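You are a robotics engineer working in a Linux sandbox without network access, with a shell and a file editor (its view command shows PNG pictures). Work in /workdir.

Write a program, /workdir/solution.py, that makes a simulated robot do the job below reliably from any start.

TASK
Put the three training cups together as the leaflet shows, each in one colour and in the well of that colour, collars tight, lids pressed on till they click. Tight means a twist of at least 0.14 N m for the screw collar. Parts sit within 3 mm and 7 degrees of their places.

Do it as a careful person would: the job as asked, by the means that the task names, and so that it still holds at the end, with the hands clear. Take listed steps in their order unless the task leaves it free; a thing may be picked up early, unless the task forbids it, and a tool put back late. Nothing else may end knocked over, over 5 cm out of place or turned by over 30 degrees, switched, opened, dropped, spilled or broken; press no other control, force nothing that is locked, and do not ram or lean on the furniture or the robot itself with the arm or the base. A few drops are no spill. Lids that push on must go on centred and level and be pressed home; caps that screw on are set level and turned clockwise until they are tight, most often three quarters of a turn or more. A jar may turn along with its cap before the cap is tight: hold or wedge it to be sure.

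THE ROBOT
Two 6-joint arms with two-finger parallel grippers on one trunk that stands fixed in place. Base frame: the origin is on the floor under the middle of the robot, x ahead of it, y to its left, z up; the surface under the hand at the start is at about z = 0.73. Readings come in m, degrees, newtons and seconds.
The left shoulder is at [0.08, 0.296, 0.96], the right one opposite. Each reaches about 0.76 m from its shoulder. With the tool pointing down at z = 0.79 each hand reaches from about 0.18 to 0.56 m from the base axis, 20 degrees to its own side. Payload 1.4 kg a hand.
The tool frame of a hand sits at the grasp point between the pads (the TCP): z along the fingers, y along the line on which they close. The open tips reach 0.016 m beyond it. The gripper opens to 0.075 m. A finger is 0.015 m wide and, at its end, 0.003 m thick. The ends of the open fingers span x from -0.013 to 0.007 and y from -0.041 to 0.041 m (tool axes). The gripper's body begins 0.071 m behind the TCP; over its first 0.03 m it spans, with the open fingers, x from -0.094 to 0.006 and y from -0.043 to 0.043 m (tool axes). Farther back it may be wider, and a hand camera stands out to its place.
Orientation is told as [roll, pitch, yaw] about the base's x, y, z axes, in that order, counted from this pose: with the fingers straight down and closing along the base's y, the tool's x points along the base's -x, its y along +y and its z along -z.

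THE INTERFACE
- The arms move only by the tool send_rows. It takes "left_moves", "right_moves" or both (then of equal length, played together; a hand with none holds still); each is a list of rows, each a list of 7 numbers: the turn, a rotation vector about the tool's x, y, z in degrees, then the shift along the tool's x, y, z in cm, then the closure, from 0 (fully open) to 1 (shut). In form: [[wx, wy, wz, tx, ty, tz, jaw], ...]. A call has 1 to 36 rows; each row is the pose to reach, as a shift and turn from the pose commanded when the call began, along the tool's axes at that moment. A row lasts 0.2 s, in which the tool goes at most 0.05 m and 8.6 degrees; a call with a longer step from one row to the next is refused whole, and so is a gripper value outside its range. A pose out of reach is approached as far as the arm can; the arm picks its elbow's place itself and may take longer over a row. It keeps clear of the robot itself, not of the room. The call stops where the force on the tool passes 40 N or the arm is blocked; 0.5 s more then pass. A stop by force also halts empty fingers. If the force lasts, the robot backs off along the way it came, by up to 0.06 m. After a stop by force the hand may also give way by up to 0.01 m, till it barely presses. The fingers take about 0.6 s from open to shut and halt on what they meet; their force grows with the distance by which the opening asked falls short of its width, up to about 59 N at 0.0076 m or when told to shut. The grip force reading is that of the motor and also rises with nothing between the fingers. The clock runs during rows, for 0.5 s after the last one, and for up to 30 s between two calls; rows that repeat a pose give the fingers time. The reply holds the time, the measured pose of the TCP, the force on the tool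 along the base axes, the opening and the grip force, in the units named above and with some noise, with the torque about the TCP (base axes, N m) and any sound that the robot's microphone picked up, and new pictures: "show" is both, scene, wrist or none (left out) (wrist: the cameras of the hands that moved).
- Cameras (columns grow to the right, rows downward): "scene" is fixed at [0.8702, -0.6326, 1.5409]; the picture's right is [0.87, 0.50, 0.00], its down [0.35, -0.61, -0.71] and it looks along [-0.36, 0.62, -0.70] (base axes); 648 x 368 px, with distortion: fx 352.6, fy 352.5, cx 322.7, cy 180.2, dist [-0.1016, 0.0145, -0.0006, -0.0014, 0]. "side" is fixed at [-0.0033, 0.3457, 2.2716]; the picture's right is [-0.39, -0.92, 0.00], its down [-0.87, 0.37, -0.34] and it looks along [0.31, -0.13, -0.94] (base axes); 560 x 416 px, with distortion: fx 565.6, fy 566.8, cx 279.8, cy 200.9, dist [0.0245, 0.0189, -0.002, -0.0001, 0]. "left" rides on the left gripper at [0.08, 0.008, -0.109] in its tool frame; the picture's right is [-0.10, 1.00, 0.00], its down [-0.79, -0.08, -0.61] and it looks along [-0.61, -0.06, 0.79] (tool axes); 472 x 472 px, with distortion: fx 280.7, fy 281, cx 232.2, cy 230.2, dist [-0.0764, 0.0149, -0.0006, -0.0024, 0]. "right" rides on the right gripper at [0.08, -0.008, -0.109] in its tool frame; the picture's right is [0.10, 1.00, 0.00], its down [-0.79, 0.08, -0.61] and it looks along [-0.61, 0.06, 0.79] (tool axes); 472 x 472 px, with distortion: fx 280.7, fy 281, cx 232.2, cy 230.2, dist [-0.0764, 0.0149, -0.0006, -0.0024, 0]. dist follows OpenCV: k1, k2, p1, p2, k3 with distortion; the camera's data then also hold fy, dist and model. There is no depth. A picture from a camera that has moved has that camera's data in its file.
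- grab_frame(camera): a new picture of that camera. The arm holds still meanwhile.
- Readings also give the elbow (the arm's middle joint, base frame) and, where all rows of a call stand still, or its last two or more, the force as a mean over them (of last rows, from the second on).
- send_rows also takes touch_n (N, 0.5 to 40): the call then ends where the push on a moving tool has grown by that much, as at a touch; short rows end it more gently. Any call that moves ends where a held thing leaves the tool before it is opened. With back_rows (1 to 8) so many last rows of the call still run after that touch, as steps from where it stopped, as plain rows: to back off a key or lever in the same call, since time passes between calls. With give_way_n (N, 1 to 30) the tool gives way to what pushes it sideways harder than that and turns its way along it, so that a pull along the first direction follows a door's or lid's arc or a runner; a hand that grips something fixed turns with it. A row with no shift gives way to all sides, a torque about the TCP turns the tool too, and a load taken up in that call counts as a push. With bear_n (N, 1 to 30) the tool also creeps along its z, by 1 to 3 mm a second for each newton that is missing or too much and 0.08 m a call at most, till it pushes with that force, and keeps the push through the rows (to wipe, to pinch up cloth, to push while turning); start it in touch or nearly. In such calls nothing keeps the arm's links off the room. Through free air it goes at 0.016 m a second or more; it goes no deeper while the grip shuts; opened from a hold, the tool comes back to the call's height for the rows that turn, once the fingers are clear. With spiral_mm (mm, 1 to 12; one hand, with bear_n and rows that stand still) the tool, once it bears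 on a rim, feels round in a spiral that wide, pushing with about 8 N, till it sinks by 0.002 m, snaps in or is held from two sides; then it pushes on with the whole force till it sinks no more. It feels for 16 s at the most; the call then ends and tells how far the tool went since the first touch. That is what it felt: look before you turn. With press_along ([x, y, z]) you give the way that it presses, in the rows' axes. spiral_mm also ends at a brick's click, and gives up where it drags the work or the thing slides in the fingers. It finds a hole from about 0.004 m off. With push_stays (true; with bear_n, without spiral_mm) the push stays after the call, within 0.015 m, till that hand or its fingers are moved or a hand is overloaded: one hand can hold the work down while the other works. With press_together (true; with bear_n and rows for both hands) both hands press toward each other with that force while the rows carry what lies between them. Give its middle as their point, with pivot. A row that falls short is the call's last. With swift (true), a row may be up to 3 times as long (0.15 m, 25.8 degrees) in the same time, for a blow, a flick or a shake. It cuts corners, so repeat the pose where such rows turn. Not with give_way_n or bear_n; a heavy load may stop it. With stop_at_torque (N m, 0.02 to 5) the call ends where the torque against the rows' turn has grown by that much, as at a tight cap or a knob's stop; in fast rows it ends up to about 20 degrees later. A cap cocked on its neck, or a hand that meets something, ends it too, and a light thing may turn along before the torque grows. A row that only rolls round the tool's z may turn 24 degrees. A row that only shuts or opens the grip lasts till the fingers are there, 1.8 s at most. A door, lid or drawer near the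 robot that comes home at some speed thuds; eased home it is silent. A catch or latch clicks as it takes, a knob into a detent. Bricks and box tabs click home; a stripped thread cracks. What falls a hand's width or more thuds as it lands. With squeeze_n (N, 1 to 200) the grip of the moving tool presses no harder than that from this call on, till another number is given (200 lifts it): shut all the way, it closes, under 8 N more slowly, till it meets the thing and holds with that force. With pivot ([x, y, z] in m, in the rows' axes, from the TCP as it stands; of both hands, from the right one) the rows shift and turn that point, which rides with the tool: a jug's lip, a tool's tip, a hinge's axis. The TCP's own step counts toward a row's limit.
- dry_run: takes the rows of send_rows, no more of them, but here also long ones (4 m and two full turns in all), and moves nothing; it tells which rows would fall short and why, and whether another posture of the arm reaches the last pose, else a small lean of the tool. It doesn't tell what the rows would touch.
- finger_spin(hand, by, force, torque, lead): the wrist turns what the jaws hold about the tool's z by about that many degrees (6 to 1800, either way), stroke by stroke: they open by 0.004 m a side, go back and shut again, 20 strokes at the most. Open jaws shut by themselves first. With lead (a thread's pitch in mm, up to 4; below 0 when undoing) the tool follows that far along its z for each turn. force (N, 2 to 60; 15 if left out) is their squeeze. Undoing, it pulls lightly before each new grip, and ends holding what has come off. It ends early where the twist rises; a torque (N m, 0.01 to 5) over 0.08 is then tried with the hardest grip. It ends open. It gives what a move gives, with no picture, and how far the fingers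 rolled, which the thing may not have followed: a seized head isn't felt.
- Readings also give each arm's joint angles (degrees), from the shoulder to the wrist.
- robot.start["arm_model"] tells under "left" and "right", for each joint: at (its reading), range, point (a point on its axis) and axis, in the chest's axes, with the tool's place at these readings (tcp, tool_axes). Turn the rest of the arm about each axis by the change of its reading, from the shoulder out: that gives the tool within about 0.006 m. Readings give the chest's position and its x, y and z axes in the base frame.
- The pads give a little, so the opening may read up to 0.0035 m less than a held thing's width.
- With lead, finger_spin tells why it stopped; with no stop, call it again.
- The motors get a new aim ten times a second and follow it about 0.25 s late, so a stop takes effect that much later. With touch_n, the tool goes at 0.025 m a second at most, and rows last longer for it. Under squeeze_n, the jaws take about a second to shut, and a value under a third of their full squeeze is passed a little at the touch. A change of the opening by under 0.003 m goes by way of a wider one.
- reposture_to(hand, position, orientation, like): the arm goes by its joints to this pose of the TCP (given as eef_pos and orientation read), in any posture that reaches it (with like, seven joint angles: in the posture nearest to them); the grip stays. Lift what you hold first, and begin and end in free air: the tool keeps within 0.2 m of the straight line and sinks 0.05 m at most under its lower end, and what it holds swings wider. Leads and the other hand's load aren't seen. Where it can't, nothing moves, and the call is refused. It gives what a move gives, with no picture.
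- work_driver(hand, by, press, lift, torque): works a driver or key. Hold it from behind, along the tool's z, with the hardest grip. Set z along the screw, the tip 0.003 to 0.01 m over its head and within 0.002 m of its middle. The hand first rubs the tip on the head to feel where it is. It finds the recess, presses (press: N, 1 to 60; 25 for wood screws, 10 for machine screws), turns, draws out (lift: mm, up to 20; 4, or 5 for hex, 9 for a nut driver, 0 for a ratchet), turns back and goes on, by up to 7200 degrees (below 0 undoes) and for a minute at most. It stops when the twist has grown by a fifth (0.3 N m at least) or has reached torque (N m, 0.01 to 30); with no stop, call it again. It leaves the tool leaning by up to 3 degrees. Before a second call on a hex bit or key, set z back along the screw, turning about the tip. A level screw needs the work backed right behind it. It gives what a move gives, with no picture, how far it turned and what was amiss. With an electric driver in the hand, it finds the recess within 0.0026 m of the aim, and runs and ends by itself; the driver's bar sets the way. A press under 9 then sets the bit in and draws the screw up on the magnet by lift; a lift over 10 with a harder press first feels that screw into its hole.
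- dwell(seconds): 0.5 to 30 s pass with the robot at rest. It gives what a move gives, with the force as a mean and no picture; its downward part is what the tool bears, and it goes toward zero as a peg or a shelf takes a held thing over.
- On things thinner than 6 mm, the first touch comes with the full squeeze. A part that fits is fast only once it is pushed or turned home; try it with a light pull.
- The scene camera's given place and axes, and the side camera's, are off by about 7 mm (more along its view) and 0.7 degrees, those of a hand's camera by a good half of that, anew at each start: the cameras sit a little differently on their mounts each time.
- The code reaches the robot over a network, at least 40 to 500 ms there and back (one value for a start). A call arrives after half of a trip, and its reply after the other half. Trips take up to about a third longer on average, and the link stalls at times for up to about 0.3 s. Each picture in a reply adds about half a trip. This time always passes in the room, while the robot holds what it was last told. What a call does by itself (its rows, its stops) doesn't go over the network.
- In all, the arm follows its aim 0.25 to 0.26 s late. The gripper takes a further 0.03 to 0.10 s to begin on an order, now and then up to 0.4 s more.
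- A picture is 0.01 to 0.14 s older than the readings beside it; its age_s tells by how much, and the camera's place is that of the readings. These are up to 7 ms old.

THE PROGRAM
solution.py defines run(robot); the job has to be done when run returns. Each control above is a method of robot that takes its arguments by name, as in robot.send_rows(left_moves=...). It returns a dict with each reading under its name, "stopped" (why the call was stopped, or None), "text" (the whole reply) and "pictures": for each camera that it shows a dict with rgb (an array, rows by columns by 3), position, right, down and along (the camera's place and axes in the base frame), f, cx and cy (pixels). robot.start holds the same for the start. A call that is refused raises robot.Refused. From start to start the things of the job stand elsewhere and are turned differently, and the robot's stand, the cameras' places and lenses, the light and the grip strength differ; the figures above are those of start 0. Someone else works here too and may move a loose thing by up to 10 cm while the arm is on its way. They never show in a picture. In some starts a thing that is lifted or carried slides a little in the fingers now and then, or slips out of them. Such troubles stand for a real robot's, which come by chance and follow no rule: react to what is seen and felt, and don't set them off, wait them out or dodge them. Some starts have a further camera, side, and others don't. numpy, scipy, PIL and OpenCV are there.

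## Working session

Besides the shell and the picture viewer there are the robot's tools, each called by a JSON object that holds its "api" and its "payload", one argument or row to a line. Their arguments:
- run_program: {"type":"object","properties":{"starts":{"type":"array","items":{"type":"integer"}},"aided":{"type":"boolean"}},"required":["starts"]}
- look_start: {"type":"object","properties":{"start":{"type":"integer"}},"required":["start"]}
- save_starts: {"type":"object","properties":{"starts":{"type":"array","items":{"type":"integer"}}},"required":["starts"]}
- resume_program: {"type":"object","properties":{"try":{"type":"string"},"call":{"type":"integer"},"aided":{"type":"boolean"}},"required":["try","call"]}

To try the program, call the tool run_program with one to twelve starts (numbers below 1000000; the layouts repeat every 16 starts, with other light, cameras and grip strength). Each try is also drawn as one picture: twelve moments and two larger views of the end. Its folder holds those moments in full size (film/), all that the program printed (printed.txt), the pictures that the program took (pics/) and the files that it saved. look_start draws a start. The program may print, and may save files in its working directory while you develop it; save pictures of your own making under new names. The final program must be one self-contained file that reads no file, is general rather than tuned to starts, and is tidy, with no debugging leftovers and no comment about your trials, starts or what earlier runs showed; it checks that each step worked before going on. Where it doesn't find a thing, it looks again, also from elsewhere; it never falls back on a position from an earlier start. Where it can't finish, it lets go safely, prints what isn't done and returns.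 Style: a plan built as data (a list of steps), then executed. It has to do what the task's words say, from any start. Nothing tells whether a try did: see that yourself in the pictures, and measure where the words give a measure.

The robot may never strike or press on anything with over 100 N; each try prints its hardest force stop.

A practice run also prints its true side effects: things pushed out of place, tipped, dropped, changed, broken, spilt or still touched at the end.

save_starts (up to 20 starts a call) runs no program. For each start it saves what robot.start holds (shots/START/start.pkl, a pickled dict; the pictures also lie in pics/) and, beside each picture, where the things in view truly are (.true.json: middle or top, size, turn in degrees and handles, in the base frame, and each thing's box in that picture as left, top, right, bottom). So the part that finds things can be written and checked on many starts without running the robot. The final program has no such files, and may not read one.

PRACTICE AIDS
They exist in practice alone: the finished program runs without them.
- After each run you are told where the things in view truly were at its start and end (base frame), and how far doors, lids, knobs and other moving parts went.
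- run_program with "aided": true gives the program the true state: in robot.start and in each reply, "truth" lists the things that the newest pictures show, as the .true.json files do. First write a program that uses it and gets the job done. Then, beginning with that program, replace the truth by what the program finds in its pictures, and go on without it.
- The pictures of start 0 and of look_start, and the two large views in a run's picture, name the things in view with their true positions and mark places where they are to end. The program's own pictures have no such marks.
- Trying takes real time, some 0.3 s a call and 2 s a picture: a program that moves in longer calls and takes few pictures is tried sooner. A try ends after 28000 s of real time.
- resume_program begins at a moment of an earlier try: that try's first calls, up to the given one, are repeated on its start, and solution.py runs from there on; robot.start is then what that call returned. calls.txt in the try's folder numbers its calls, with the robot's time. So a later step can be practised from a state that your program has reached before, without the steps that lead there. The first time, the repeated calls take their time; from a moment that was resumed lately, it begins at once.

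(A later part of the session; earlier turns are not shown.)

```bash
cd /workdir && cat src/p4_world.py
```

```text
# ---------------------------------------------------------------- what is known of the world

GOOD_MATCH, SURE_MATCH = 0.55, 0.72
CLOSE_RANGE = 0.42

# The workplace, measured from where the holder stands at first.
BOARD_LOW, BOARD_HIGH = np.array([-0.06, -0.43]), np.array([0.22, 0.43])
BOARD_SAMPLES = np.array([(x, y, 0) for x in np.arange(-0.04, 0.2, 0.02) for y in np.arange(-0.4, 0.41, 0.02)])
PEG_PLACES = [(0.145, y) for y in (-0.09, 0.0, 0.09)]

# How a hand holds a part: the part's pose in the tool's frame, the axis it may swivel round, its width.
Hold = namedtuple("Hold", "side grip swivel width")


@dataclass(eq=False)
class Part:
    kind: str
    colour: int
    index: int
    pose: np.ndarray = None
    last_place: np.ndarray = None
    sightings: int = 0
    misses: int = 0
    trust: float = 0.0
    seen: Match = None
    fitted: bool = False

    @property
    def shape(self):
        return SHAPES[self.kind]

    @property
    def middle(self):
        return carry(self.pose, self.shape.centre[None])[0]

    @property
    def slot(self):
        start = 2 * ERROR_COUNT + 6 * self.index
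        return slice(start, start + 6)

    def __str__(self):
        return self.kind if self.colour in (None, WHITE) else f"{COLOUR_NAMES[self.colour]} {self.kind}"


class World:
    """Kalman filter over both arms' reading errors and the poses of all parts."""

    def __init__(self):
        self.holder = Part("holder", None, 0)
        self.parts = [self.holder]
        for kind in ASSEMBLY:
            for colour in (TEAL, YELLOW, PINK):
                self.parts.append(Part(kind, WHITE if kind == "spout" else colour, len(self.parts)))
        self.errors = {side: ERROR_MEAN.copy() for side in SIDES}
        self.error_slot = {side: slice(i * ERROR_COUNT, (i + 1) * ERROR_COUNT) for i, side in enumerate(SIDES)}
        self.mounts, self.last_reading = {}, {}
        self.board = None
        self.board_chromas = {side: [] for side in SIDES}
        self.held = self.hold = self.grip = None
        self.doubt = np.diag(np.r_[ERROR_SIZE, ERROR_SIZE, np.ones(6 * len(self.parts))] ** 2)

    def true_pose(self, side, reading):
        return nudge(reading, error_basis(side, reading) @ self.errors[side])

    def reading_for(self, side, pose):
        """What the arm reads when its tool is truly at the pose."""
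        reading = pose
        for _ in range(3):
            reading = nudge(pose, -error_basis(side, reading) @ self.errors[side])
        return reading

    def nominal(self, side, poses):
        """True tool poses as an arm without errors in its stand and its tool's seat would have them."""
        errors, base = self.errors[side], shift(*shoulder(side))
        return base @ inverse(nudge(base, errors[16:22])) @ poses @ inverse(nudge(np.eye(4), errors[:6]))

    def loose(self):
        """The parts whose place is known and that no hand holds."""
        return [part for part in self.parts if part.pose is not None and part is not self.held]

    def missing(self):
        return [part for part in self.parts if part.pose is None]

    def pegs(self):
        return [] if self.board is None else [self.board @ shift(x, y) for x, y in PEG_PLACES]

    def well(self, colour):
        return self.holder.pose @ shift(*self.holder.shape.well(colour))

    def solids(self, *but):
        """(shape, colour, pose) of everything that can hide a part."""
        return ([(part.shape, part.colour, part.pose) for part in self.parts
                 if part.pose is not None and part not in but]
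                + [(SHAPES["peg"], -1, pose) for pose in self.pegs()])

    def in_work_area(self, point):
        x, y = point[:2] if self.board is None else (point - self.board[:3, 3])[:2] + (0.48, 0)
        return 0.18 < point[0] and x < 0.77 and -0.65 < y < 0.47

    def put(self, part, pose, doubt):
        """Forget what was known of the part and give it a new pose."""
        part.pose, part.misses, part.trust = pose, 0, 0.0
        self.doubt[part.slot, :] = self.doubt[:, part.slot] = 0
        self.doubt[part.slot, part.slot] = doubt

    def attach(self, part, base, pose, doubt):
        """Give the part a pose that is known relative to another part."""
        self.put(part, pose, doubt)
        link = lever(pose[:3, 3] - base.pose[:3, 3])
        self.doubt[part.slot, :] += link @ self.doubt[base.slot, :]
        self.doubt[:, part.slot] += self.doubt[:, base.slot] @ link.T

    def lose(self, part):
        if part.pose is not None:
            part.last_place = part.middle
        part.pose, part.trust, part.fitted = None, 0.0, False
        if part is self.held:
            self.held = None

    def take(self, part, hold):
        """From now on the part's state is its pose in the tool's frame."""
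        self.held, self.hold, self.grip, part.fitted = part, hold, hold.grip, False
        self.put(part, part.pose, self.grip_doubt(2 * MM, 0.4 * MM))

    def grip_doubt(self, slide, play):
        """Covariance of a grip that may slide between the pads but hardly give across them."""
        doubt = np.diag([slide, play, slide, 40 * play, 30 * slide, 40 * play]) ** 2
        doubt[3:, 3:] += np.outer(self.hold.swivel, self.hold.swivel) * (40 * slide) ** 2
        about = lever(self.grip[:3, 3] - (0, 0, 7 * MM))
        return about @ doubt @ about.T

    def jostle(self, parts, doubt):
        """The parts may have been moved a little, all together."""
        links = np.zeros((len(self.doubt), 6))
        for part in parts:
            links[part.slot] = lever(part.pose[:3, 3] - parts[0].pose[:3, 3])
        self.doubt += links @ doubt @ links.T

    def correct(self, rows, surprise):
        """Kalman update with measurements of unit variance."""
        gain = np.linalg.solve(rows @ self.doubt @ rows.T + np.eye(len(rows)), rows @ self.doubt).T
        step = gain @ surprise
        self.doubt -= gain @ rows @ self.doubt
        self.doubt = (self.doubt + self.doubt.T) / 2
        for side, slot in self.error_slot.items():
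            self.errors[side] += step[slot]
        for part in self.loose():
            part.pose = nudge(part.pose, step[part.slot])
        if self.held:
            self.grip = nudge(self.grip, step[self.held.slot])

    def aim(self, view):
        view.tool = self.true_pose(view.side, view.reading)
        view.camera = view.tool @ self.mounts[view.side]
        if self.held and self.hold.side == view.side:
            self.held.pose = view.tool @ self.grip

    def relative_rows(self, view, part):
        """How the state moves the part relative to the camera."""
        rows = np.zeros((6, len(self.doubt)))
        if part is self.held:
            rows[:, part.slot] = np.kron(np.eye(2), view.tool[:3, :3])
        else:
            rows[:, part.slot] = np.eye(6)
            arm = part.pose[:3, 3] - view.tool[:3, 3]
            rows[:, self.error_slot[view.side]] = -lever(arm) @ error_basis(view.side, view.reading)
        return rows

    def measurement(self, view, part, match):
        """A match as rows and surprises of unit variance, allowing for the outline's own errors."""
        ray = match.middle - view.camera[:3, 3]
        depth, angle = (0.002, 0.15 * DEG) if part is self.holder else (0.006, 1.0 * DEG)
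        floor = spread(0, 0, angle, angle)
        floor[:3, :3] = 0.0007 ** 2 * (ray @ ray) * np.eye(3) + depth ** 2 * np.outer(ray, ray)
        about = lever(match.pose[:3, 3] - match.middle)
        soften = np.eye(6) + match.information @ about @ floor @ about.T
        information, pull = np.linalg.solve(soften, match.information), np.linalg.solve(soften, match.pull)
        values, vectors = np.linalg.eigh((information + information.T) / 2)
        root, vectors = np.sqrt(values[values > 1]), vectors[:, values > 1].T
        surprise = root * (vectors @ offset(match.pose, part.pose)) + vectors @ pull / root
        return root[:, None] * vectors @ self.relative_rows(view, part), surprise

    def disagreement(self, rows, surprise):
        return surprise @ np.linalg.solve(rows @ self.doubt @ rows.T + np.eye(len(rows)), surprise)

    def fuse(self, view, part, match):
        """Take a match in; if it disagrees with the estimate, the part has moved."""
        if part is self.held:
            if self.disagreement(*self.measurement(view, part, match)) > 25:
                self.put(part, part.pose, self.grip_doubt(10 * MM, 0.5 * MM))
        elif self.disagreement(*self.measurement(view, part, match)) > 60:
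            if part.sightings and np.linalg.norm(match.middle - view.camera[:3, 3]) > CLOSE_RANGE:
                part.trust = 0.0
                return
            self.put(part, *self.at_rest(part.kind, match.pose))
            if self.disagreement(*self.measurement(view, part, match)) > 60:
                self.put(part, match.pose, spread(0.03, 8 * MM, 12 * DEG, 20 * DEG))
        self.correct(*self.measurement(view, part, match))
        self.aim(view)
        part.seen, part.misses, part.trust = match, 0, max(part.trust, match.quality)
        part.sightings += 1

    def ground(self, point, margin=0.0):
        """Height of what a thing at the point stands on; None in a well or near the board's edge."""
        if self.board is None:
            return None
        if self.holder.pose is not None and any(np.linalg.norm((point - self.well(colour)[:3, 3])[:2]) < 0.012
                                                for colour in (TEAL, YELLOW, PINK)):
            return None
        place = carry(inverse(self.board), point[None])[0, :2]
        inside = min((place - BOARD_LOW).min(), (BOARD_HIGH - place).min())
        return None if abs(inside) < margin else BOARD_Z if inside > 0 else TABLE_Z

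    def at_rest(self, kind, pose):
        """A rough pose made level where the part can only stand level, and its covariance."""
        level = turn((0, 0, heading_of(pose)))
        if kind == "holder":
            return frame(level, (*pose[:2, 3], BOARD_Z)), spread(0.05, 0.2 * MM, 0.05 * DEG, 20 * DEG)
        ground = self.ground(pose[:3, 3], 0.035)
        if kind != "ring" and ground and tilt_of(pose) < 25 * DEG and abs(pose[2, 3] - ground) < 0.02:
            return frame(level, (*pose[:2, 3], ground)), spread(0.03, 0.3 * MM, 0.3 * DEG, 20 * DEG)
        return pose, spread(0.03, 5 * MM, 12 * DEG, 20 * DEG)

    def wander(self, view):
        """The arm's remainder error fades with the way since its last picture."""
        step = offset(view.reading, self.last_reading.get(view.side, view.reading))
        self.last_reading[view.side] = view.reading
        keep = 0.9 * math.exp(-np.linalg.norm(step[:3]) / 0.15 - np.linalg.norm(step[3:]) / 0.7)
        end = self.error_slot[view.side].stop
        rest = slice(end - 6, end)
        self.errors[view.side][-6:] *= keep
        self.doubt[rest, :] *= keep
        self.doubt[:, rest] *= keep
        self.doubt[rest, rest] += np.diag(ERROR_SIZE[-6:] ** 2) * (1 - keep ** 2)

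    def share_in_view(self, view, part):
        return view.shows(carry(inverse(view.camera) @ part.pose, part.shape.cloud[::7])).mean()

    def track(self, view, part):
        """Find a known part again near its expected place."""
        rows = self.relative_rows(view, part)
        doubt = rows @ self.doubt @ rows.T
        distance = np.linalg.norm(part.middle - view.camera[:3, 3])
        blur = math.sqrt(np.trace(doubt[:3, :3]) / 3) * view.focal / distance
        others = self.solids(part)
        match = match_shape(view, part.shape, part.colour, part.pose, doubt + spread(MM, MM, DEG, 3 * DEG), others,
                            [reach for reach in (24, 16, 10, 6) if reach < 4 * blur] + [4, 2])
        if match is None or match.count < 30:
            return
        if match.quality < SURE_MATCH:
            wider = match_shape(view, part.shape, part.colour, part.pose,
                                doubt + spread(10 * MM, 4 * MM, 6 * DEG, 15 * DEG), others, (16, 10, 6, 4, 2))
            if wider and wider.count > 30 and wider.quality > max(match.quality + 0.1, GOOD_MATCH + 0.1):
                match = wider
        if match.quality > GOOD_MATCH:
            self.fuse(view, part, match)
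        elif distance < CLOSE_RANGE:
            part.trust = 0.0
            part.misses += match.quality < 0.4 and match.count > 45

    def find_heading(self, ring, view):
        """Take in a picture after the ring may have turned on its cup by any angle."""
        self.prepare(view)
        fits = [match_shape(view, ring.shape, ring.colour, ring.pose @ spin(angle * DEG), spread(MM, MM, DEG, 10 * DEG),
                            self.solids(ring), (10, 6, 3, 2)) for angle in range(0, 180, 15)]
        best = max(fits, key=lambda match: match.quality ** 3 * match.count if match else 0)
        if best:
            ring.pose = ring.pose @ spin(heading_of(best.pose) - heading_of(ring.pose))
        self.jostle([ring], spread(0, 0, 0, 10 * DEG))
        self.observe(view)

    def find_holder(self, view):
        """Two coloured well floors at the right distance give the holder's pose."""
        shape = self.holder.shape
        floors = [(colour, view.on_level(pixel, BOARD_Z + shape.FLOOR)) for colour in (TEAL, YELLOW, PINK)
                  for pixel, _ in blobs(view.mask(colour), 120)[:6]]
        matches = []
        for first, a in floors:
            for second, b in floors:
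                if second == first + 1 and abs(np.linalg.norm(a - b) / shape.PITCH - 1) < 0.2:
                    pose = (frame(turn((0, 0, math.atan2(b[0] - a[0], a[1] - b[1]))), (a + b) / 2)
                            @ shift(*-(shape.well(first) + shape.well(second)) / 2))
                    matches.append(match_shape(view, shape, None, pose, spread(0.02, 0.02, 4 * DEG, 6 * DEG),
                                               [], (14, 10, 7, 5, 3, 2)))
        matches = [match for match in matches if match and match.quality > GOOD_MATCH and match.count > 120]
        if matches:
            best = max(matches, key=lambda match: match.quality)
            self.put(self.holder, *self.at_rest("holder", best.pose))
            self.correct(*self.measurement(view, self.holder, best))
            self.aim(view)
            self.track(view, self.holder)

    def silhouettes(self, view, solids):
        """Mask of the pixels that the solids cover."""
        mask = np.zeros((view.height, view.width), np.uint8)
        for shape, _, pose in solids:
            points = carry(inverse(view.camera) @ pose, shape.cloud)
            pixels = np.round(view.pixels(points[points[:, 2] > 0.03])).astype(np.int32)
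            if len(pixels) > 3:
                cv2.fillConvexPoly(mask, cv2.convexHull(pixels), 1)
        return cv2.dilate(mask, np.ones((5, 5), np.uint8)) > 0

    def unsure(self, colour):
        """The parts of a colour that are missing or were never seen well where they are thought to be."""
        return [part for part in self.parts if part.colour == colour and part is not self.held and not part.fitted
                and (part.pose is None or part.trust < SURE_MATCH or part.sightings < 2 and not part.seen)]

    def detect(self, view, colour):
        """Explain patches of one colour that no surely known part accounts for."""
        kinds = ("spout",) if colour == WHITE else ("cup", "ring", "collar", "lid")
        tried = []
        while self.unsure(colour) and len(tried) < 6:
            vague = self.unsure(colour)
            solids = self.solids(*vague)
            if self.holder.pose is not None and colour != WHITE:
                solids.append((SHAPES["floor"], colour, self.well(colour)))
            mask = view.mask(colour) & ~self.silhouettes(view, [solid for solid in solids if solid[1] == colour])
            fresh = []
            for pixel, area in blobs(mask, 80):
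                place = view.on_level(pixel, BOARD_Z + 0.02)
                distance = np.linalg.norm(place - view.camera[:3, 3])
                if (self.in_work_area(place) and distance < 0.55 and area * (distance / view.focal / MM) ** 2 > 250
                        and all(np.linalg.norm(pixel - other) > 4 for other in tried)):
                    fresh.append(pixel)
            if not fresh:
                return
            tried.append(fresh[0])
            unknown = self.silhouettes(view, [solid for solid in solids if solid[0] is not self.holder.shape])
            unknown |= (view.hidden > 0) | (view.rgb[..., 0] >= GLARE)
            found = self.explain(view, colour, likely_poses(view, fresh[0], mask, unknown, kinds), solids)
            if found:
                self.adopt(view, vague, *found)

    def explain(self, view, colour, guesses, solids):
        """The kind and match of the guess that fits the picture best, if any fits."""
        fits = []
        for overlap, kind, pose in guesses[:4]:
            if overlap > max(0.3, 0.75 * guesses[0][0]):
                pose, doubt = self.at_rest(kind, pose)
                match = match_shape(view, SHAPES[kind], colour, pose, doubt + spread(0, 3 * MM, DEG, 0),
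                                    solids, (8, 6, 4, 3, 2))
                if match and match.count > 45 and match.quality > GOOD_MATCH + 0.05 and self.in_work_area(match.middle):
                    fits.append((match.quality + 0.3 * overlap, kind, match))
        return max(fits, key=lambda fit: fit[0])[1:] if fits else None

    def adopt(self, view, vague, kind, match):
        """Give a new find to an unsure part of its kind, unless that part explains the picture as well."""
        middle = carry(match.pose, SHAPES[kind].centre[None])[0]
        gaps = {part: 0.15 if part.pose is None else np.linalg.norm(part.middle - middle) for part in vague}
        there = [part for part in vague if gaps[part] < 0.03]
        if any(part.seen and part.seen.quality > match.quality - 0.04 for part in there):
            return
        fitting = [part for part in vague if part.kind == kind and (part in there or not part.seen)]
        if fitting:
            for part in there:
                self.lose(part)
            part = min(fitting, key=lambda part: gaps[part] + 0.2 * (part not in there and part.trust > 0))
            self.put(part, *self.at_rest(kind, match.pose))
            part.sightings = 0
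            self.fuse(view, part, match)

    def balance(self, view):
        """Sort the picture's colours, with the pale board as the camera's colour reference."""
        chromas = self.board_chromas[view.side]
        if self.board is not None and self.held is None:
            points = carry(inverse(view.camera) @ self.board, BOARD_SAMPLES)
            pixels = view.pixels(points[view.shows(points)]).astype(int)
            found = view.chroma[pixels[:, 1], pixels[:, 0]]
            found = found[np.linalg.norm(found - BOARD_CHROMA, axis=1) < 0.15]
            if len(found) > 60:
                chromas.append(np.median(found, 0))
        view.classify(np.median(chromas, 0) if chromas else BOARD_CHROMA)

    def prepare(self, view):
        view.hide_gripper(self.mounts[view.side])
        self.aim(view)
        self.balance(view)

    def observe(self, view):
        """Take in one picture: follow the known parts and search it for the missing ones."""
        self.wander(view)
        self.prepare(view)
        for part in self.parts:
            part.seen = None
        if self.held:
            self.doubt[self.held.slot, self.held.slot] += self.grip_doubt(0.5 * MM, 0)
            self.track(view, self.held)
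        if self.holder.pose is None:
            self.find_holder(view)
            if self.holder.seen and self.board is None:
                self.board = self.holder.pose
                self.balance(view)
        for part in sorted(self.loose(), key=lambda part: -part.sightings):
            if part.seen is None and self.share_in_view(view, part) > 0.25:
                self.track(view, part)
                if part.misses >= np.clip(part.sightings, 1, 2) and not part.fitted:
                    self.lose(part)
        for colour in (TEAL, YELLOW, PINK, WHITE):
            self.detect(view, colour)
```

```bash
cd /workdir && cat src/p5_plan.py; cat dev/wrap.py
```

```text
# ---------------------------------------------------------------- planning

FULL_OPENING = 75 * MM
MAX_STRETCH, FULL_STRETCH = 0.509, 0.513
STANDOFF, LIFT, LET_GO, ROUTE_ROOM = 0.05, 0.02, 0.012, 0.02
LIGHT_PRESS, FIRM_PRESS = 11, 28

# Ways to put a part down between two grasps: tilt, number of directions, cost.
RESTS = {
    "cup": ((0, 1, 4), (90, 8, 5)),
    "ring": ((65, 12, 4),),
    "spout": ((0, 1, 4), (20, 6, 5.5)),
    "collar": ((0, 1, 4), (20, 6, 5.5)),
    "lid": ((0, 1, 4), (20, 6, 5.5)),
}

# Where a part may be pinched: a point on a cylinder's axis, that axis, the directions round it,
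# the cylinder's width, how far beyond the TCP the pads meet it, the spare opening, and a cost.
Pinch = namedtuple("Pinch", "centre axis headings width pad spare cost")
PINCHES = {
    "cup": [Pinch((0, 0, 64), UP, [0], 52, 4, 23, 0)],
    "ring": [Pinch((0, 0, 2), UP, range(0, 180, 15), 56, 6, 19, 0),
             Pinch((0, 50.3, -21.5), UP, range(0, 360, 15), 8, 8, 16, 1.5),
             Pinch((0, 47.6, -35.5), (0, 0.25, 0.97), range(0, 360, 15), 8, 8, 16, 1.5),
             Pinch((25, 0, 2), (0, 1, 0), [0, 180], 4, 6, 20, 1.5)],
    "spout": [Pinch((0, 0, 32), UP, [0], 15.5, 9, 26, 0)],
    "collar": [Pinch((0, 0, 13), UP, [0], 52.5, 9, 22, 0), Pinch((0, 0, 15.5), UP, [0], 52.5, 9, 14, 0.6)],
    "lid": [Pinch((0, 0, 16), UP, [0], 50, 9, 25, 0), Pinch((0, 0, 21), UP, [0], 50, 9, 16, 0.5)],
}
Grasp = namedtuple("Grasp", "pose swivel width opening cost")
Transfer = namedtuple("Transfer", "side grasp place cost")


def finger_points(opening, spacing, margin=0.0):
    """Points on the inner and outer faces of both fingers, in the tool's frame."""
    rows, z = [], 16 * MM + margin
    while z > -0.055:
        back = np.interp(z, FINGER[[6, 5, 4], 2], FINGER[[6, 5, 4], 0]) - margin
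        thickness = np.interp(z, FINGER[:3, 2], FINGER[:3, 1])
        step = spacing * (1 if z > -0.01 else 2.5)
        for x in np.linspace(back, 6 * MM + margin, int((6 * MM - back) / step) + 2):
            rows += [(x, sign * (opening / 2 + y), z) for sign in (1, -1) for y in (0, thickness)]
        z -= step
    return np.array(rows)


@functools.cache
def hand_points(opening):
    """Points on the fingers, the gripper's body, its camera and the wrist."""
    return np.concatenate([finger_points(opening, 6 * MM),
                           box_points((-0.094, -0.045, -0.101), (0.006, 0.045, -0.066), 0.025),
                           box_points((0.069, -0.02, -0.12), (0.091, 0.02, -0.098), 0.02),
                           along(np.array([0.01, 0, -0.11]), np.array([0.07, 0, -0.11]), 0.015),
                           *(0.035 * circle(8) + (-0.044, 0, z) for z in (-0.13, -0.17, -0.2))])


def pinch_pose(seat, heading, pitch, pad):
    return seat @ frame(hand_axes(heading, pitch)) @ shift(1.5 * MM, 0, -pad)


@functools.cache
def symmetries(kind):
    """Turns that leave a part as it was."""
    return np.array([spin(angle * DEG) for angle in range(0, 360, 180 if kind == "ring" else 15)])


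@functools.cache
def grasps(kind):
    """All ways to hold a kind of part, as one Grasp of arrays."""
    rows = []
    for pinch in PINCHES[kind]:
        seat = frame(turn((-math.atan2(pinch.axis[1], pinch.axis[2]), 0, 0)), np.array(pinch.centre) * MM)
        width, opening = pinch.width * MM, (pinch.width + pinch.spare) * MM
        fingers = np.concatenate([finger_points(gap, 3 * MM, MM) for gap in (width + 4 * MM, opening)])
        for pitch in range(-175, 181, 5):
            for heading in pinch.headings:
                pose = pinch_pose(seat, heading * DEG, pitch * DEG, pinch.pad * MM)
                inside_out = pose[0, 2] > -0.2 if pinch.centre[0] else abs(pitch) > 135
                if kind == "ring" and (inside_out or SHAPES[kind].contains(*carry(pose, fingers).T).any()):
                    continue
                rows.append((pose, pinch.axis @ pose[:3, :3], width, opening,
                             pinch.cost + min(((pitch - 20) / 40) ** 2, 2)))
    return Grasp(*map(np.array, zip(*rows)))


def posture_cost(side, poses):
    """How awkward the tool poses are for the arm; infinite out of its range."""
    q, stretch = joints(side, poses)
    room = np.minimum(q - JOINT_RANGE[:, 0], JOINT_RANGE[:, 1] - q)
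    cost = (np.maximum(stretch - 0.47, 0) / 0.035) ** 2 + ((q[..., 4] - math.pi / 2) / 1.2) ** 2 + (q[..., 5] / 2.2) ** 2
    cost = cost + (np.maximum(1 - room.min(-1) / (20 * DEG), 0)) ** 2
    return np.where((stretch < MAX_STRETCH) & (room.min(-1) > 6 * DEG), cost, np.inf)


class Planner:
    """Collision checks and choices of grasps, places and routes for the world as it stands."""
    FAR = 0.03

    def __init__(self, world, *ignored):
        self.world = world
        clouds = [carry(part.pose, part.shape.cloud) for part in world.loose() if part not in ignored]
        clouds += [carry(pose, SHAPES["peg"].cloud) for pose in world.pegs()]
        self.tree = cKDTree(np.concatenate([np.zeros((1, 3)), *clouds]), balanced_tree=False, compact_nodes=False)
        self.boxes = [((-2, -2, 0), (2, 2, TABLE_Z)), ((-0.3, -0.45, 0), (0.15, 0.45, 0.89))]
        if world.board is not None:
            x, y = world.board[:2, 3]
            self.boxes += [((*BOARD_LOW + (x, y), 0), (*BOARD_HIGH + (x, y), BOARD_Z)),
                           ((x + 0.285, y - 0.25, 0), (2, y + 0.7, 0.81)),
                           ((0, y + 0.475, 0), (x + 0.11, 2, 0.80))]

    def gaps(self, points):
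        """Distance of each point from the furniture, and from the parts."""
        fixed = np.full(points.shape[:-1], self.FAR)
        for low, high in self.boxes:
            near = points[..., 2] < high[2] + self.FAR
            outside = np.maximum(np.maximum(low - points[near], points[near] - high), 0)
            fixed[near] = np.minimum(fixed[near], np.linalg.norm(outside, axis=-1))
        return fixed, np.minimum(self.tree.query(points, distance_upper_bound=self.FAR)[0], self.FAR)

    def clearance(self, poses, points):
        return np.minimum(*self.gaps(carry(poses, points))).min(-1)

    def posture(self, side, poses):
        return posture_cost(side, self.world.nominal(side, poses))

    def hold_cost(self, side, poses, opening, rise):
        """Cost of having the hand at each pose, coming along its fingers and leaving `rise` upward."""
        backed = poses @ shift(z=-STANDOFF)
        cost = self.posture(side, poses) + 0.2 * (self.posture(side, backed) + self.posture(side, shift(z=rise) @ poses))
        points = hand_points(round(opening, 3))
        tips = np.where(points[:, 2] > 0, 6 * MM, 0)
        for stops, stride in ((poses, 23), (poses, 1), (poses @ shift(z=-STANDOFF / 2), 3), (backed, 3)):
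            live = np.isfinite(cost)
            fixed, loose = self.gaps(carry(stops[live], points[::stride]))
            room = np.minimum(fixed + tips[::stride], loose + tips[::stride] / 2).min(-1)
            blocked = (np.minimum(fixed, loose).min(-1) < 1.5 * MM) | (room < 5 * MM)
            cost[live] += np.where(blocked, np.inf, (stride == 1) * 4 * np.maximum(1 - room / 0.016, 0) ** 2)
        return cost

    def grasp_costs(self, kind, pose, rise, wanted=True, letting_go=False):
        """Costs of the wanted grasps of a part at the pose, by arm, grasp and symmetry."""
        options = grasps(kind)
        openings = options.width + LET_GO if letting_go else options.opening
        costs = np.full((len(SIDES), len(openings), len(symmetries(kind))), np.inf)
        for opening in np.unique(openings):
            some = (openings == opening) & wanted
            poses = pose @ symmetries(kind) @ options.pose[some, None]
            for table, side in zip(costs, SIDES):
                table[some] = self.hold_cost(side, poses, opening, rise) + options.cost[some, None] / 2
        return costs

    def free_spots(self, kind):
        """Level places with room for a part, the handiest first."""
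        spots, radius = [], min(SHAPES[kind].radius, 0.06)
        for x in np.arange(0.27, 0.6, 0.02):
            for y in np.arange(-0.45, 0.46, 0.03):
                ground = self.world.ground(np.array([x, y, 0]), radius + 5 * MM)
                if ground and self.world.in_work_area(np.array([x, y, 0])):
                    room = min(self.tree.query((x, y, ground + 0.015))[0] - radius, 0.06)
                    if room > 0.02:
                        spots.append((abs(x - 0.36) / 0.15 + abs(y) / 0.5 - room / 0.03, np.array([x, y, ground])))
        chosen = []
        for _, spot in sorted(spots, key=lambda entry: entry[0]):
            if len(chosen) < 4 and all(np.linalg.norm(spot - other) > 0.11 for other in chosen):
                chosen.append(spot)
        return chosen

    def rests(self, kind, spot):
        """(pose, cost) of the ways to put a part down at a spot between two grasps."""
        return [(resting(kind, tilt * DEG, 2 * math.pi * i / count, spot[2], *spot[:2]), cost)
                for tilt, count, cost in RESTS[kind] for i in range(count)]

    def transfer(self, part, goals, rise):
        """The first move of the cheapest way to one of the (pose, cost) goals, by way of rests if need be."""
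        kind = part.kind
        taking = self.grasp_costs(kind, part.pose, LIFT)
        start = taking.min(2)
        usable = np.isfinite(start).any(0)

        def tables(places, wanted):
            return [(pose, cost, self.grasp_costs(kind, pose, rise, wanted, True).min(2)) for pose, cost in places]

        def totals(places):
            return np.array([start + table + cost for _, cost, table in places])

        places = tables(goals, usable)
        if usable.any() and totals(places).min() > 6:
            ends, rests = tables(goals, True), []
            useful = usable | np.isfinite([table for _, _, table in ends]).any((0, 1))
            spots = self.free_spots(kind)
            for wanted, spot in [(useful, spot) for spot in spots] + [(True, spot) for spot in spots[:2]]:
                rests += [(pose, cost, self.grasp_costs(kind, pose, LIFT, wanted).min(2))
                          for pose, cost in self.rests(kind, spot)]
                for _ in range(3):
                    onward = np.min([table + cost for _, cost, table in places[len(ends):] + ends], 0)
                    places = ends + [(pose, cost + (table + onward).min(), table) for pose, cost, table in rests]
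                if totals(places).min() < (13 if wanted is useful else np.inf):
                    break
        costs = totals(places)
        if not np.isfinite(costs.min()):
            raise Trouble(f"there is no way to take the {part} from where it lies")
        place, arm, key = np.unravel_index(costs.argmin(), costs.shape)
        grasp = Grasp(*(column[key] for column in grasps(kind)))
        grasp = grasp._replace(pose=symmetries(kind)[taking[arm, key].argmin()] @ grasp.pose)
        return Transfer(list(SIDES)[arm], grasp, places[place][0], costs.min())

    def placing(self, places, opening, rise):
        """Of the (pose, cost) places for the held part, the handiest one as it now sits in the fingers."""
        world = self.world
        poses = np.array([pose @ symmetries(world.held.kind) for pose, _ in places])
        costs = self.hold_cost(world.hold.side, poses @ inverse(world.grip), opening, rise)
        costs += np.array([cost for _, cost in places])[:, None]
        return poses[np.unravel_index(costs.argmin(), costs.shape)] if np.isfinite(costs.min()) else None

    def stroke(self, seat, length):
        """Arm, pitch, first and last heading of the best clockwise stroke of at most `length` round an upright part."""
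        headings, options = np.arange(150, -151, -10) * DEG, []
        for side in SIDES:
            for pitch in np.arange(5, 46, 5) * DEG:
                poses = np.array([pinch_pose(seat, heading, pitch, 9 * MM) for heading in headings])
                costs = self.hold_cost(side, poses, FULL_OPENING, 0)
                costs += 0.5 * self.posture(side, np.array([pressing(side, pose, FIRM_PRESS) for pose in poses]))
                for steps in range(min(length, 50) // 10, length // 10 + 1):
                    worst = np.lib.stride_tricks.sliding_window_view(costs, steps + 1).max(1)
                    first = worst.argmin()
                    options.append((worst[first] - 0.3 * steps + ((pitch - 15 * DEG) / (20 * DEG)) ** 2,
                                    side, pitch, headings[first], headings[first + steps]))
        cost, *best = min(options)
        if not np.isfinite(cost):
            raise Trouble("neither hand can work on this cup")
        return best

    def vantage(self, side, point, distance, swing):
        """A tool pose that shows the point in the clear part of the hand's picture, or None."""
        bearing = math.atan2(*(point - shoulder(side))[1::-1]) + swing
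        for away in distance + np.arange(0, 0.1, 0.03):
            for pitch in np.arange(10, 56, 5) * DEG:
                pose = frame(hand_axes(bearing, pitch), point) @ shift(0.31 * away - 0.08, 0, 0.109 - 0.95 * away)
                if self.posture(side, pose) < 1.5 and self.clearance(pose, hand_points(FULL_OPENING)) > 0.025:
                    return pose
        return None

    def route(self, side, start, goal, points):
        """Closely spaced commands from one to another, as low as keeps the tool's `points` clear."""
        def clearance(commands):
            return self.clearance(np.array([self.world.true_pose(side, pose) for pose in commands]), points)

        ends, best = np.minimum(clearance([start, goal]) - 2 * MM, ROUTE_ROOM), None
        for level in [0, *np.arange(max(start[2, 3], goal[2, 3]) + 0.01, 1.1, 0.025)]:
            up, down = raised(side, start, level), raised(side, goal, level)
            path = np.array([start, *straight(start, up), *joint_path(side, up, down), *straight(down, goal)])
            need = np.min([end + 0.15 * np.linalg.norm(path[:, :3, 3] - pose[:3, 3], axis=1)
                           for end, pose in zip(ends, (start, goal))], 0)
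            spare = (clearance(path) - np.minimum(need, ROUTE_ROOM)).min()
            if best is None or spare > best[0] + MM:
                best = spare, path
            if spare >= 0:
                break
        return best[1]


def straight(start, goal):
    step = offset(goal, start)
    count = math.ceil(max(np.linalg.norm(step[:3]) / 0.012, np.linalg.norm(step[3:]) / (3 * DEG), 1))
    return [nudge(start, step * (i + 1) / count) for i in range(count)]


def joint_path(side, start, goal):
    first, last = joints(side, start)[0], joints(side, goal)[0]
    count = math.ceil(max(np.linalg.norm(last - first) / (2.5 * DEG), 1))
    return [chain(side, first + (last - first) * (i + 1) / count)[0] for i in range(count)]


def pressing(side, pose, force):
    """The command that makes the soft joints press down with the force while the tool stays at the pose."""
    return chain(side, joints(side, pose)[0] - force * jacobian(side, pose)[0][2] / JOINT_STIFFNESS)[0]


def within_reach(side, pose):
    """The pose drawn in toward the shoulder as far as the arm's length asks."""
    inward = unit((shoulder(side) - pose[:3, 3]) * (1, 1, 0))
    for _ in range(200):
        if joints(side, pose)[1] < FULL_STRETCH:
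            break
        pose = shift(*MM * inward) @ pose
    return pose


def raised(side, pose, level):
    return within_reach(side, shift(z=max(level - pose[2, 3], 0)) @ pose)
"""dev wrapper: traces cups.py, saves snapshots for resume"""
import sys,os,time,pickle,re,traceback,builtins,json
os.environ['OMP_NUM_THREADS']=os.environ['OPENBLAS_NUM_THREADS']='1'
sys.path.insert(0,'/workdir')
import numpy as np,cv2
cv2.setNumThreads(1)
import cups as C
from cups import *
KIND={'training cup':'cup','handle ring':'ring','drinking spout':'spout','screw collar':'collar','cup lid':'lid','cup holder':'holder'}
MID={'cup':.049,'ring':-.0245,'spout':.019,'collar':.0125,'lid':.0175,'holder':.0135}
def mid(p): return p.pose[:3,3]+p.pose[:3,2]*MID[p.kind]
def f1(a,k=1000): return '['+' '.join('%.1f'%(v*k) for v in a)+']'
class Rob:
    def __init__(s,r,n=0): s.r=r;s.start=r.start;s.Refused=r.Refused;s.n=n;s.last=r.start;s.log=open('log.pk','wb')
    def send_rows(s,**k):
        r=s.r.send_rows(**k);s.n+=1;s.last=r
        q={a:b for a,b in r.items() if a!='pictures'};q['pictures']={c:{a:b for a,b in p.items() if a!='rgb'} for c,p in r.get('pictures',{}).items()}
        pickle.dump((s.n,k,q),s.log);s.log.flush()
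        ex=[l for l in r['text'].split('\n') if not re.match(r'(left_|right_|chest|time_s|taken|stops so far|truth|(left|right) joints allow)',l)]
        if ex: say('   !!',*ex)
        return r
F=None;R=None;T0=time.time()
def say(*a): builtins.print(R.n,'%.0fs'%R.last['time_s'],*a,file=F,flush=True)
def truth_of(p):
    c=[t for t in R.last.get('truth',[]) if KIND.get(t['name'])==p.kind]
    if not c or p.pose is None: return None
    t=min(c,key=lambda t:np.linalg.norm(mid(p)-t['centre']))
    return t if np.linalg.norm(mid(p)-t['centre'])<.03 else None
def show(p):
    if p.pose is None: return f'{p} LOST'
    t=truth_of(p)
    return f"{p} {f1(p.pose[:3,3])} t{tilt_of(p.pose)/DEG:.1f} h{heading_of(p.pose)/DEG:.0f} "+('q%.2f/%d'%(p.seen.quality,p.seen.count) if p.seen else 'UNSEEN')+(f" err{f1(mid(p)-t['centre'])} T{t['tilt']} Y{t['yaw']}" if t else '')
FOCUS=[]
def patch(cls,name,pre=None,post=None):
    f=getattr(cls,name)
    def g(*a,**k):
        if pre: pre(*a,**k)
        r=f(*a,**k)
        if post: post(r,*a,**k)
        return r
    setattr(cls,name,g)
def desc(side,M):
    q,d=joints(side,M);return f'{side[0]} {f1(M[:3,3])} q{np.round(q[3:]/DEG).astype(int)} d{d:.3f} lean{math.acos(-M[2,2])/DEG:.0f}'
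def focus(job):
    out=[]
    for k in FOCUS:
        p=job.world.holder if k[0]=='holder' else job.chosen.get(k)
        if p: out.append(p)
    return out
def install(job):
    w=job.world;old={}
    def obs_pre(s,v):
        old.clear();old.update({p:p.pose is not None and p.middle for p in s.parts})
        if SAVE: pickle.dump(s,open('w/%04d_%s.pk'%(R.n,v.side),'wb'))
    def obs_post(r,s,v):
        ch=[('+' if old[p] is False else '-' if p.pose is None else '~')+str(p) for p in s.parts if (old[p] is False)!=(p.pose is None) or p.pose is not None and p is not s.held and np.linalg.norm(p.middle-old[p])>.012]
        say('  look',v.side[0],*ch,'|',' | '.join(show(p) for p in focus(job)),*(['grip',f1(offset(s.grip,s.hold.grip)[:3]),f1(offset(s.grip,s.hold.grip)[3:],1/DEG),'w%.1f'%(v.opening*1000)] if s.held else []))
    patch(World,'observe',obs_pre,obs_post)
    patch(Planner,'transfer',None,lambda r,s,p,*a:say(' plan',show(p),desc(r.side,p.pose@r.grasp.pose),'b%.0f w%.0f c%.1f'%(math.acos(-r.grasp.pose[2,2])/DEG,r.grasp.width*1000,r.cost),'->',f1(r.place[:3,3])))
    patch(Planner,'placing',None,lambda r,s,*a:say(' placing',None if r is None else desc(w.hold.side,r@inverse(w.grip))))
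    patch(Planner,'stroke',None,lambda r,s,*a:say(' stroke',r[0],f1(r[1:],1/DEG)))
    patch(Arm,'creep',None,lambda r,s,*p,**k:say('    creep',*k,f1(s.error(p[-1])[:3]),f1(s.error(p[-1])[3:],1/DEG),'F',s.reply[s.side+'_contact_force']))
    patch(Arm,'travel',None,lambda r,s,p:say('    travel',desc(s.side,p),f1(s.error(p)[:3])))
    patch(Arm,'close',None,lambda r,s,*a:say('    closed %.1f'%(s.width*1000)))
    patch(Job,'twist',None,lambda r,s,arm,h,a,b,f,**k:say('   twist %.2f %.2f F%d'%(a,b,f),k,bool(r)))
    patch(Job,'let_go',lambda s,arm:say('    let go'))
SAVE=True
def main(robot,resume=None,stop=None,only=None):
    global F,R,FOCUS
    F=open('out.txt','w');R=Rob(robot);os.makedirs('w',exist_ok=True)
    C.print=lambda *a:say('PRINT',*a)
    job=Job(R);first=0
    if resume:
        first,R.n,w,arms,ch=pickle.load(open(resume,'rb'));job.world=w;job.chosen=ch
        for s,d in arms.items(): job.arms[s].__dict__.update(d,world=w,reply=robot.start)
    install(job);att=Job.attempt;steps=[s for st in C.PLAN for s in st]
    def attempt(j,step):
        i=steps.index(step) if step in steps else 99
        if i<first or stop and i>=stop or only and i not in only: return True
        pickle.dump((i,R.n,j.world,{s:{k:v for k,v in a.__dict__.items() if k not in('robot','world','reply')} for s,a in j.arms.items()},j.chosen),open('w/step%02d_%d.pk'%(i,R.n),'wb'))
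        a=step.arguments;c=step.colour
        FOCUS[:]=[] if c is None else [(a[0],c),(SEATS[a[0]].base,c)] if len(a)==2 else [('collar',c),('ring',c),('cup',c)] if 'screw' in step.text else [('lid',c),('collar',c)]
        say('=====',i,step.text,'real %.0f cpu %.0f'%(time.time()-T0,time.process_time()));r=att(j,step)
        if i==0:
            for p in j.world.parts: say('   ',show(p))
        return r
    Job.attempt=attempt;C.Job=type('J',(),{'__new__':lambda *a:job})
    try: C.run(R)
    except Exception: traceback.print_exc(file=F)
    say('END real %.0f cpu %.0f'%(time.time()-T0,time.process_time()))
    for p in job.world.parts: say('   ',show(p))
```

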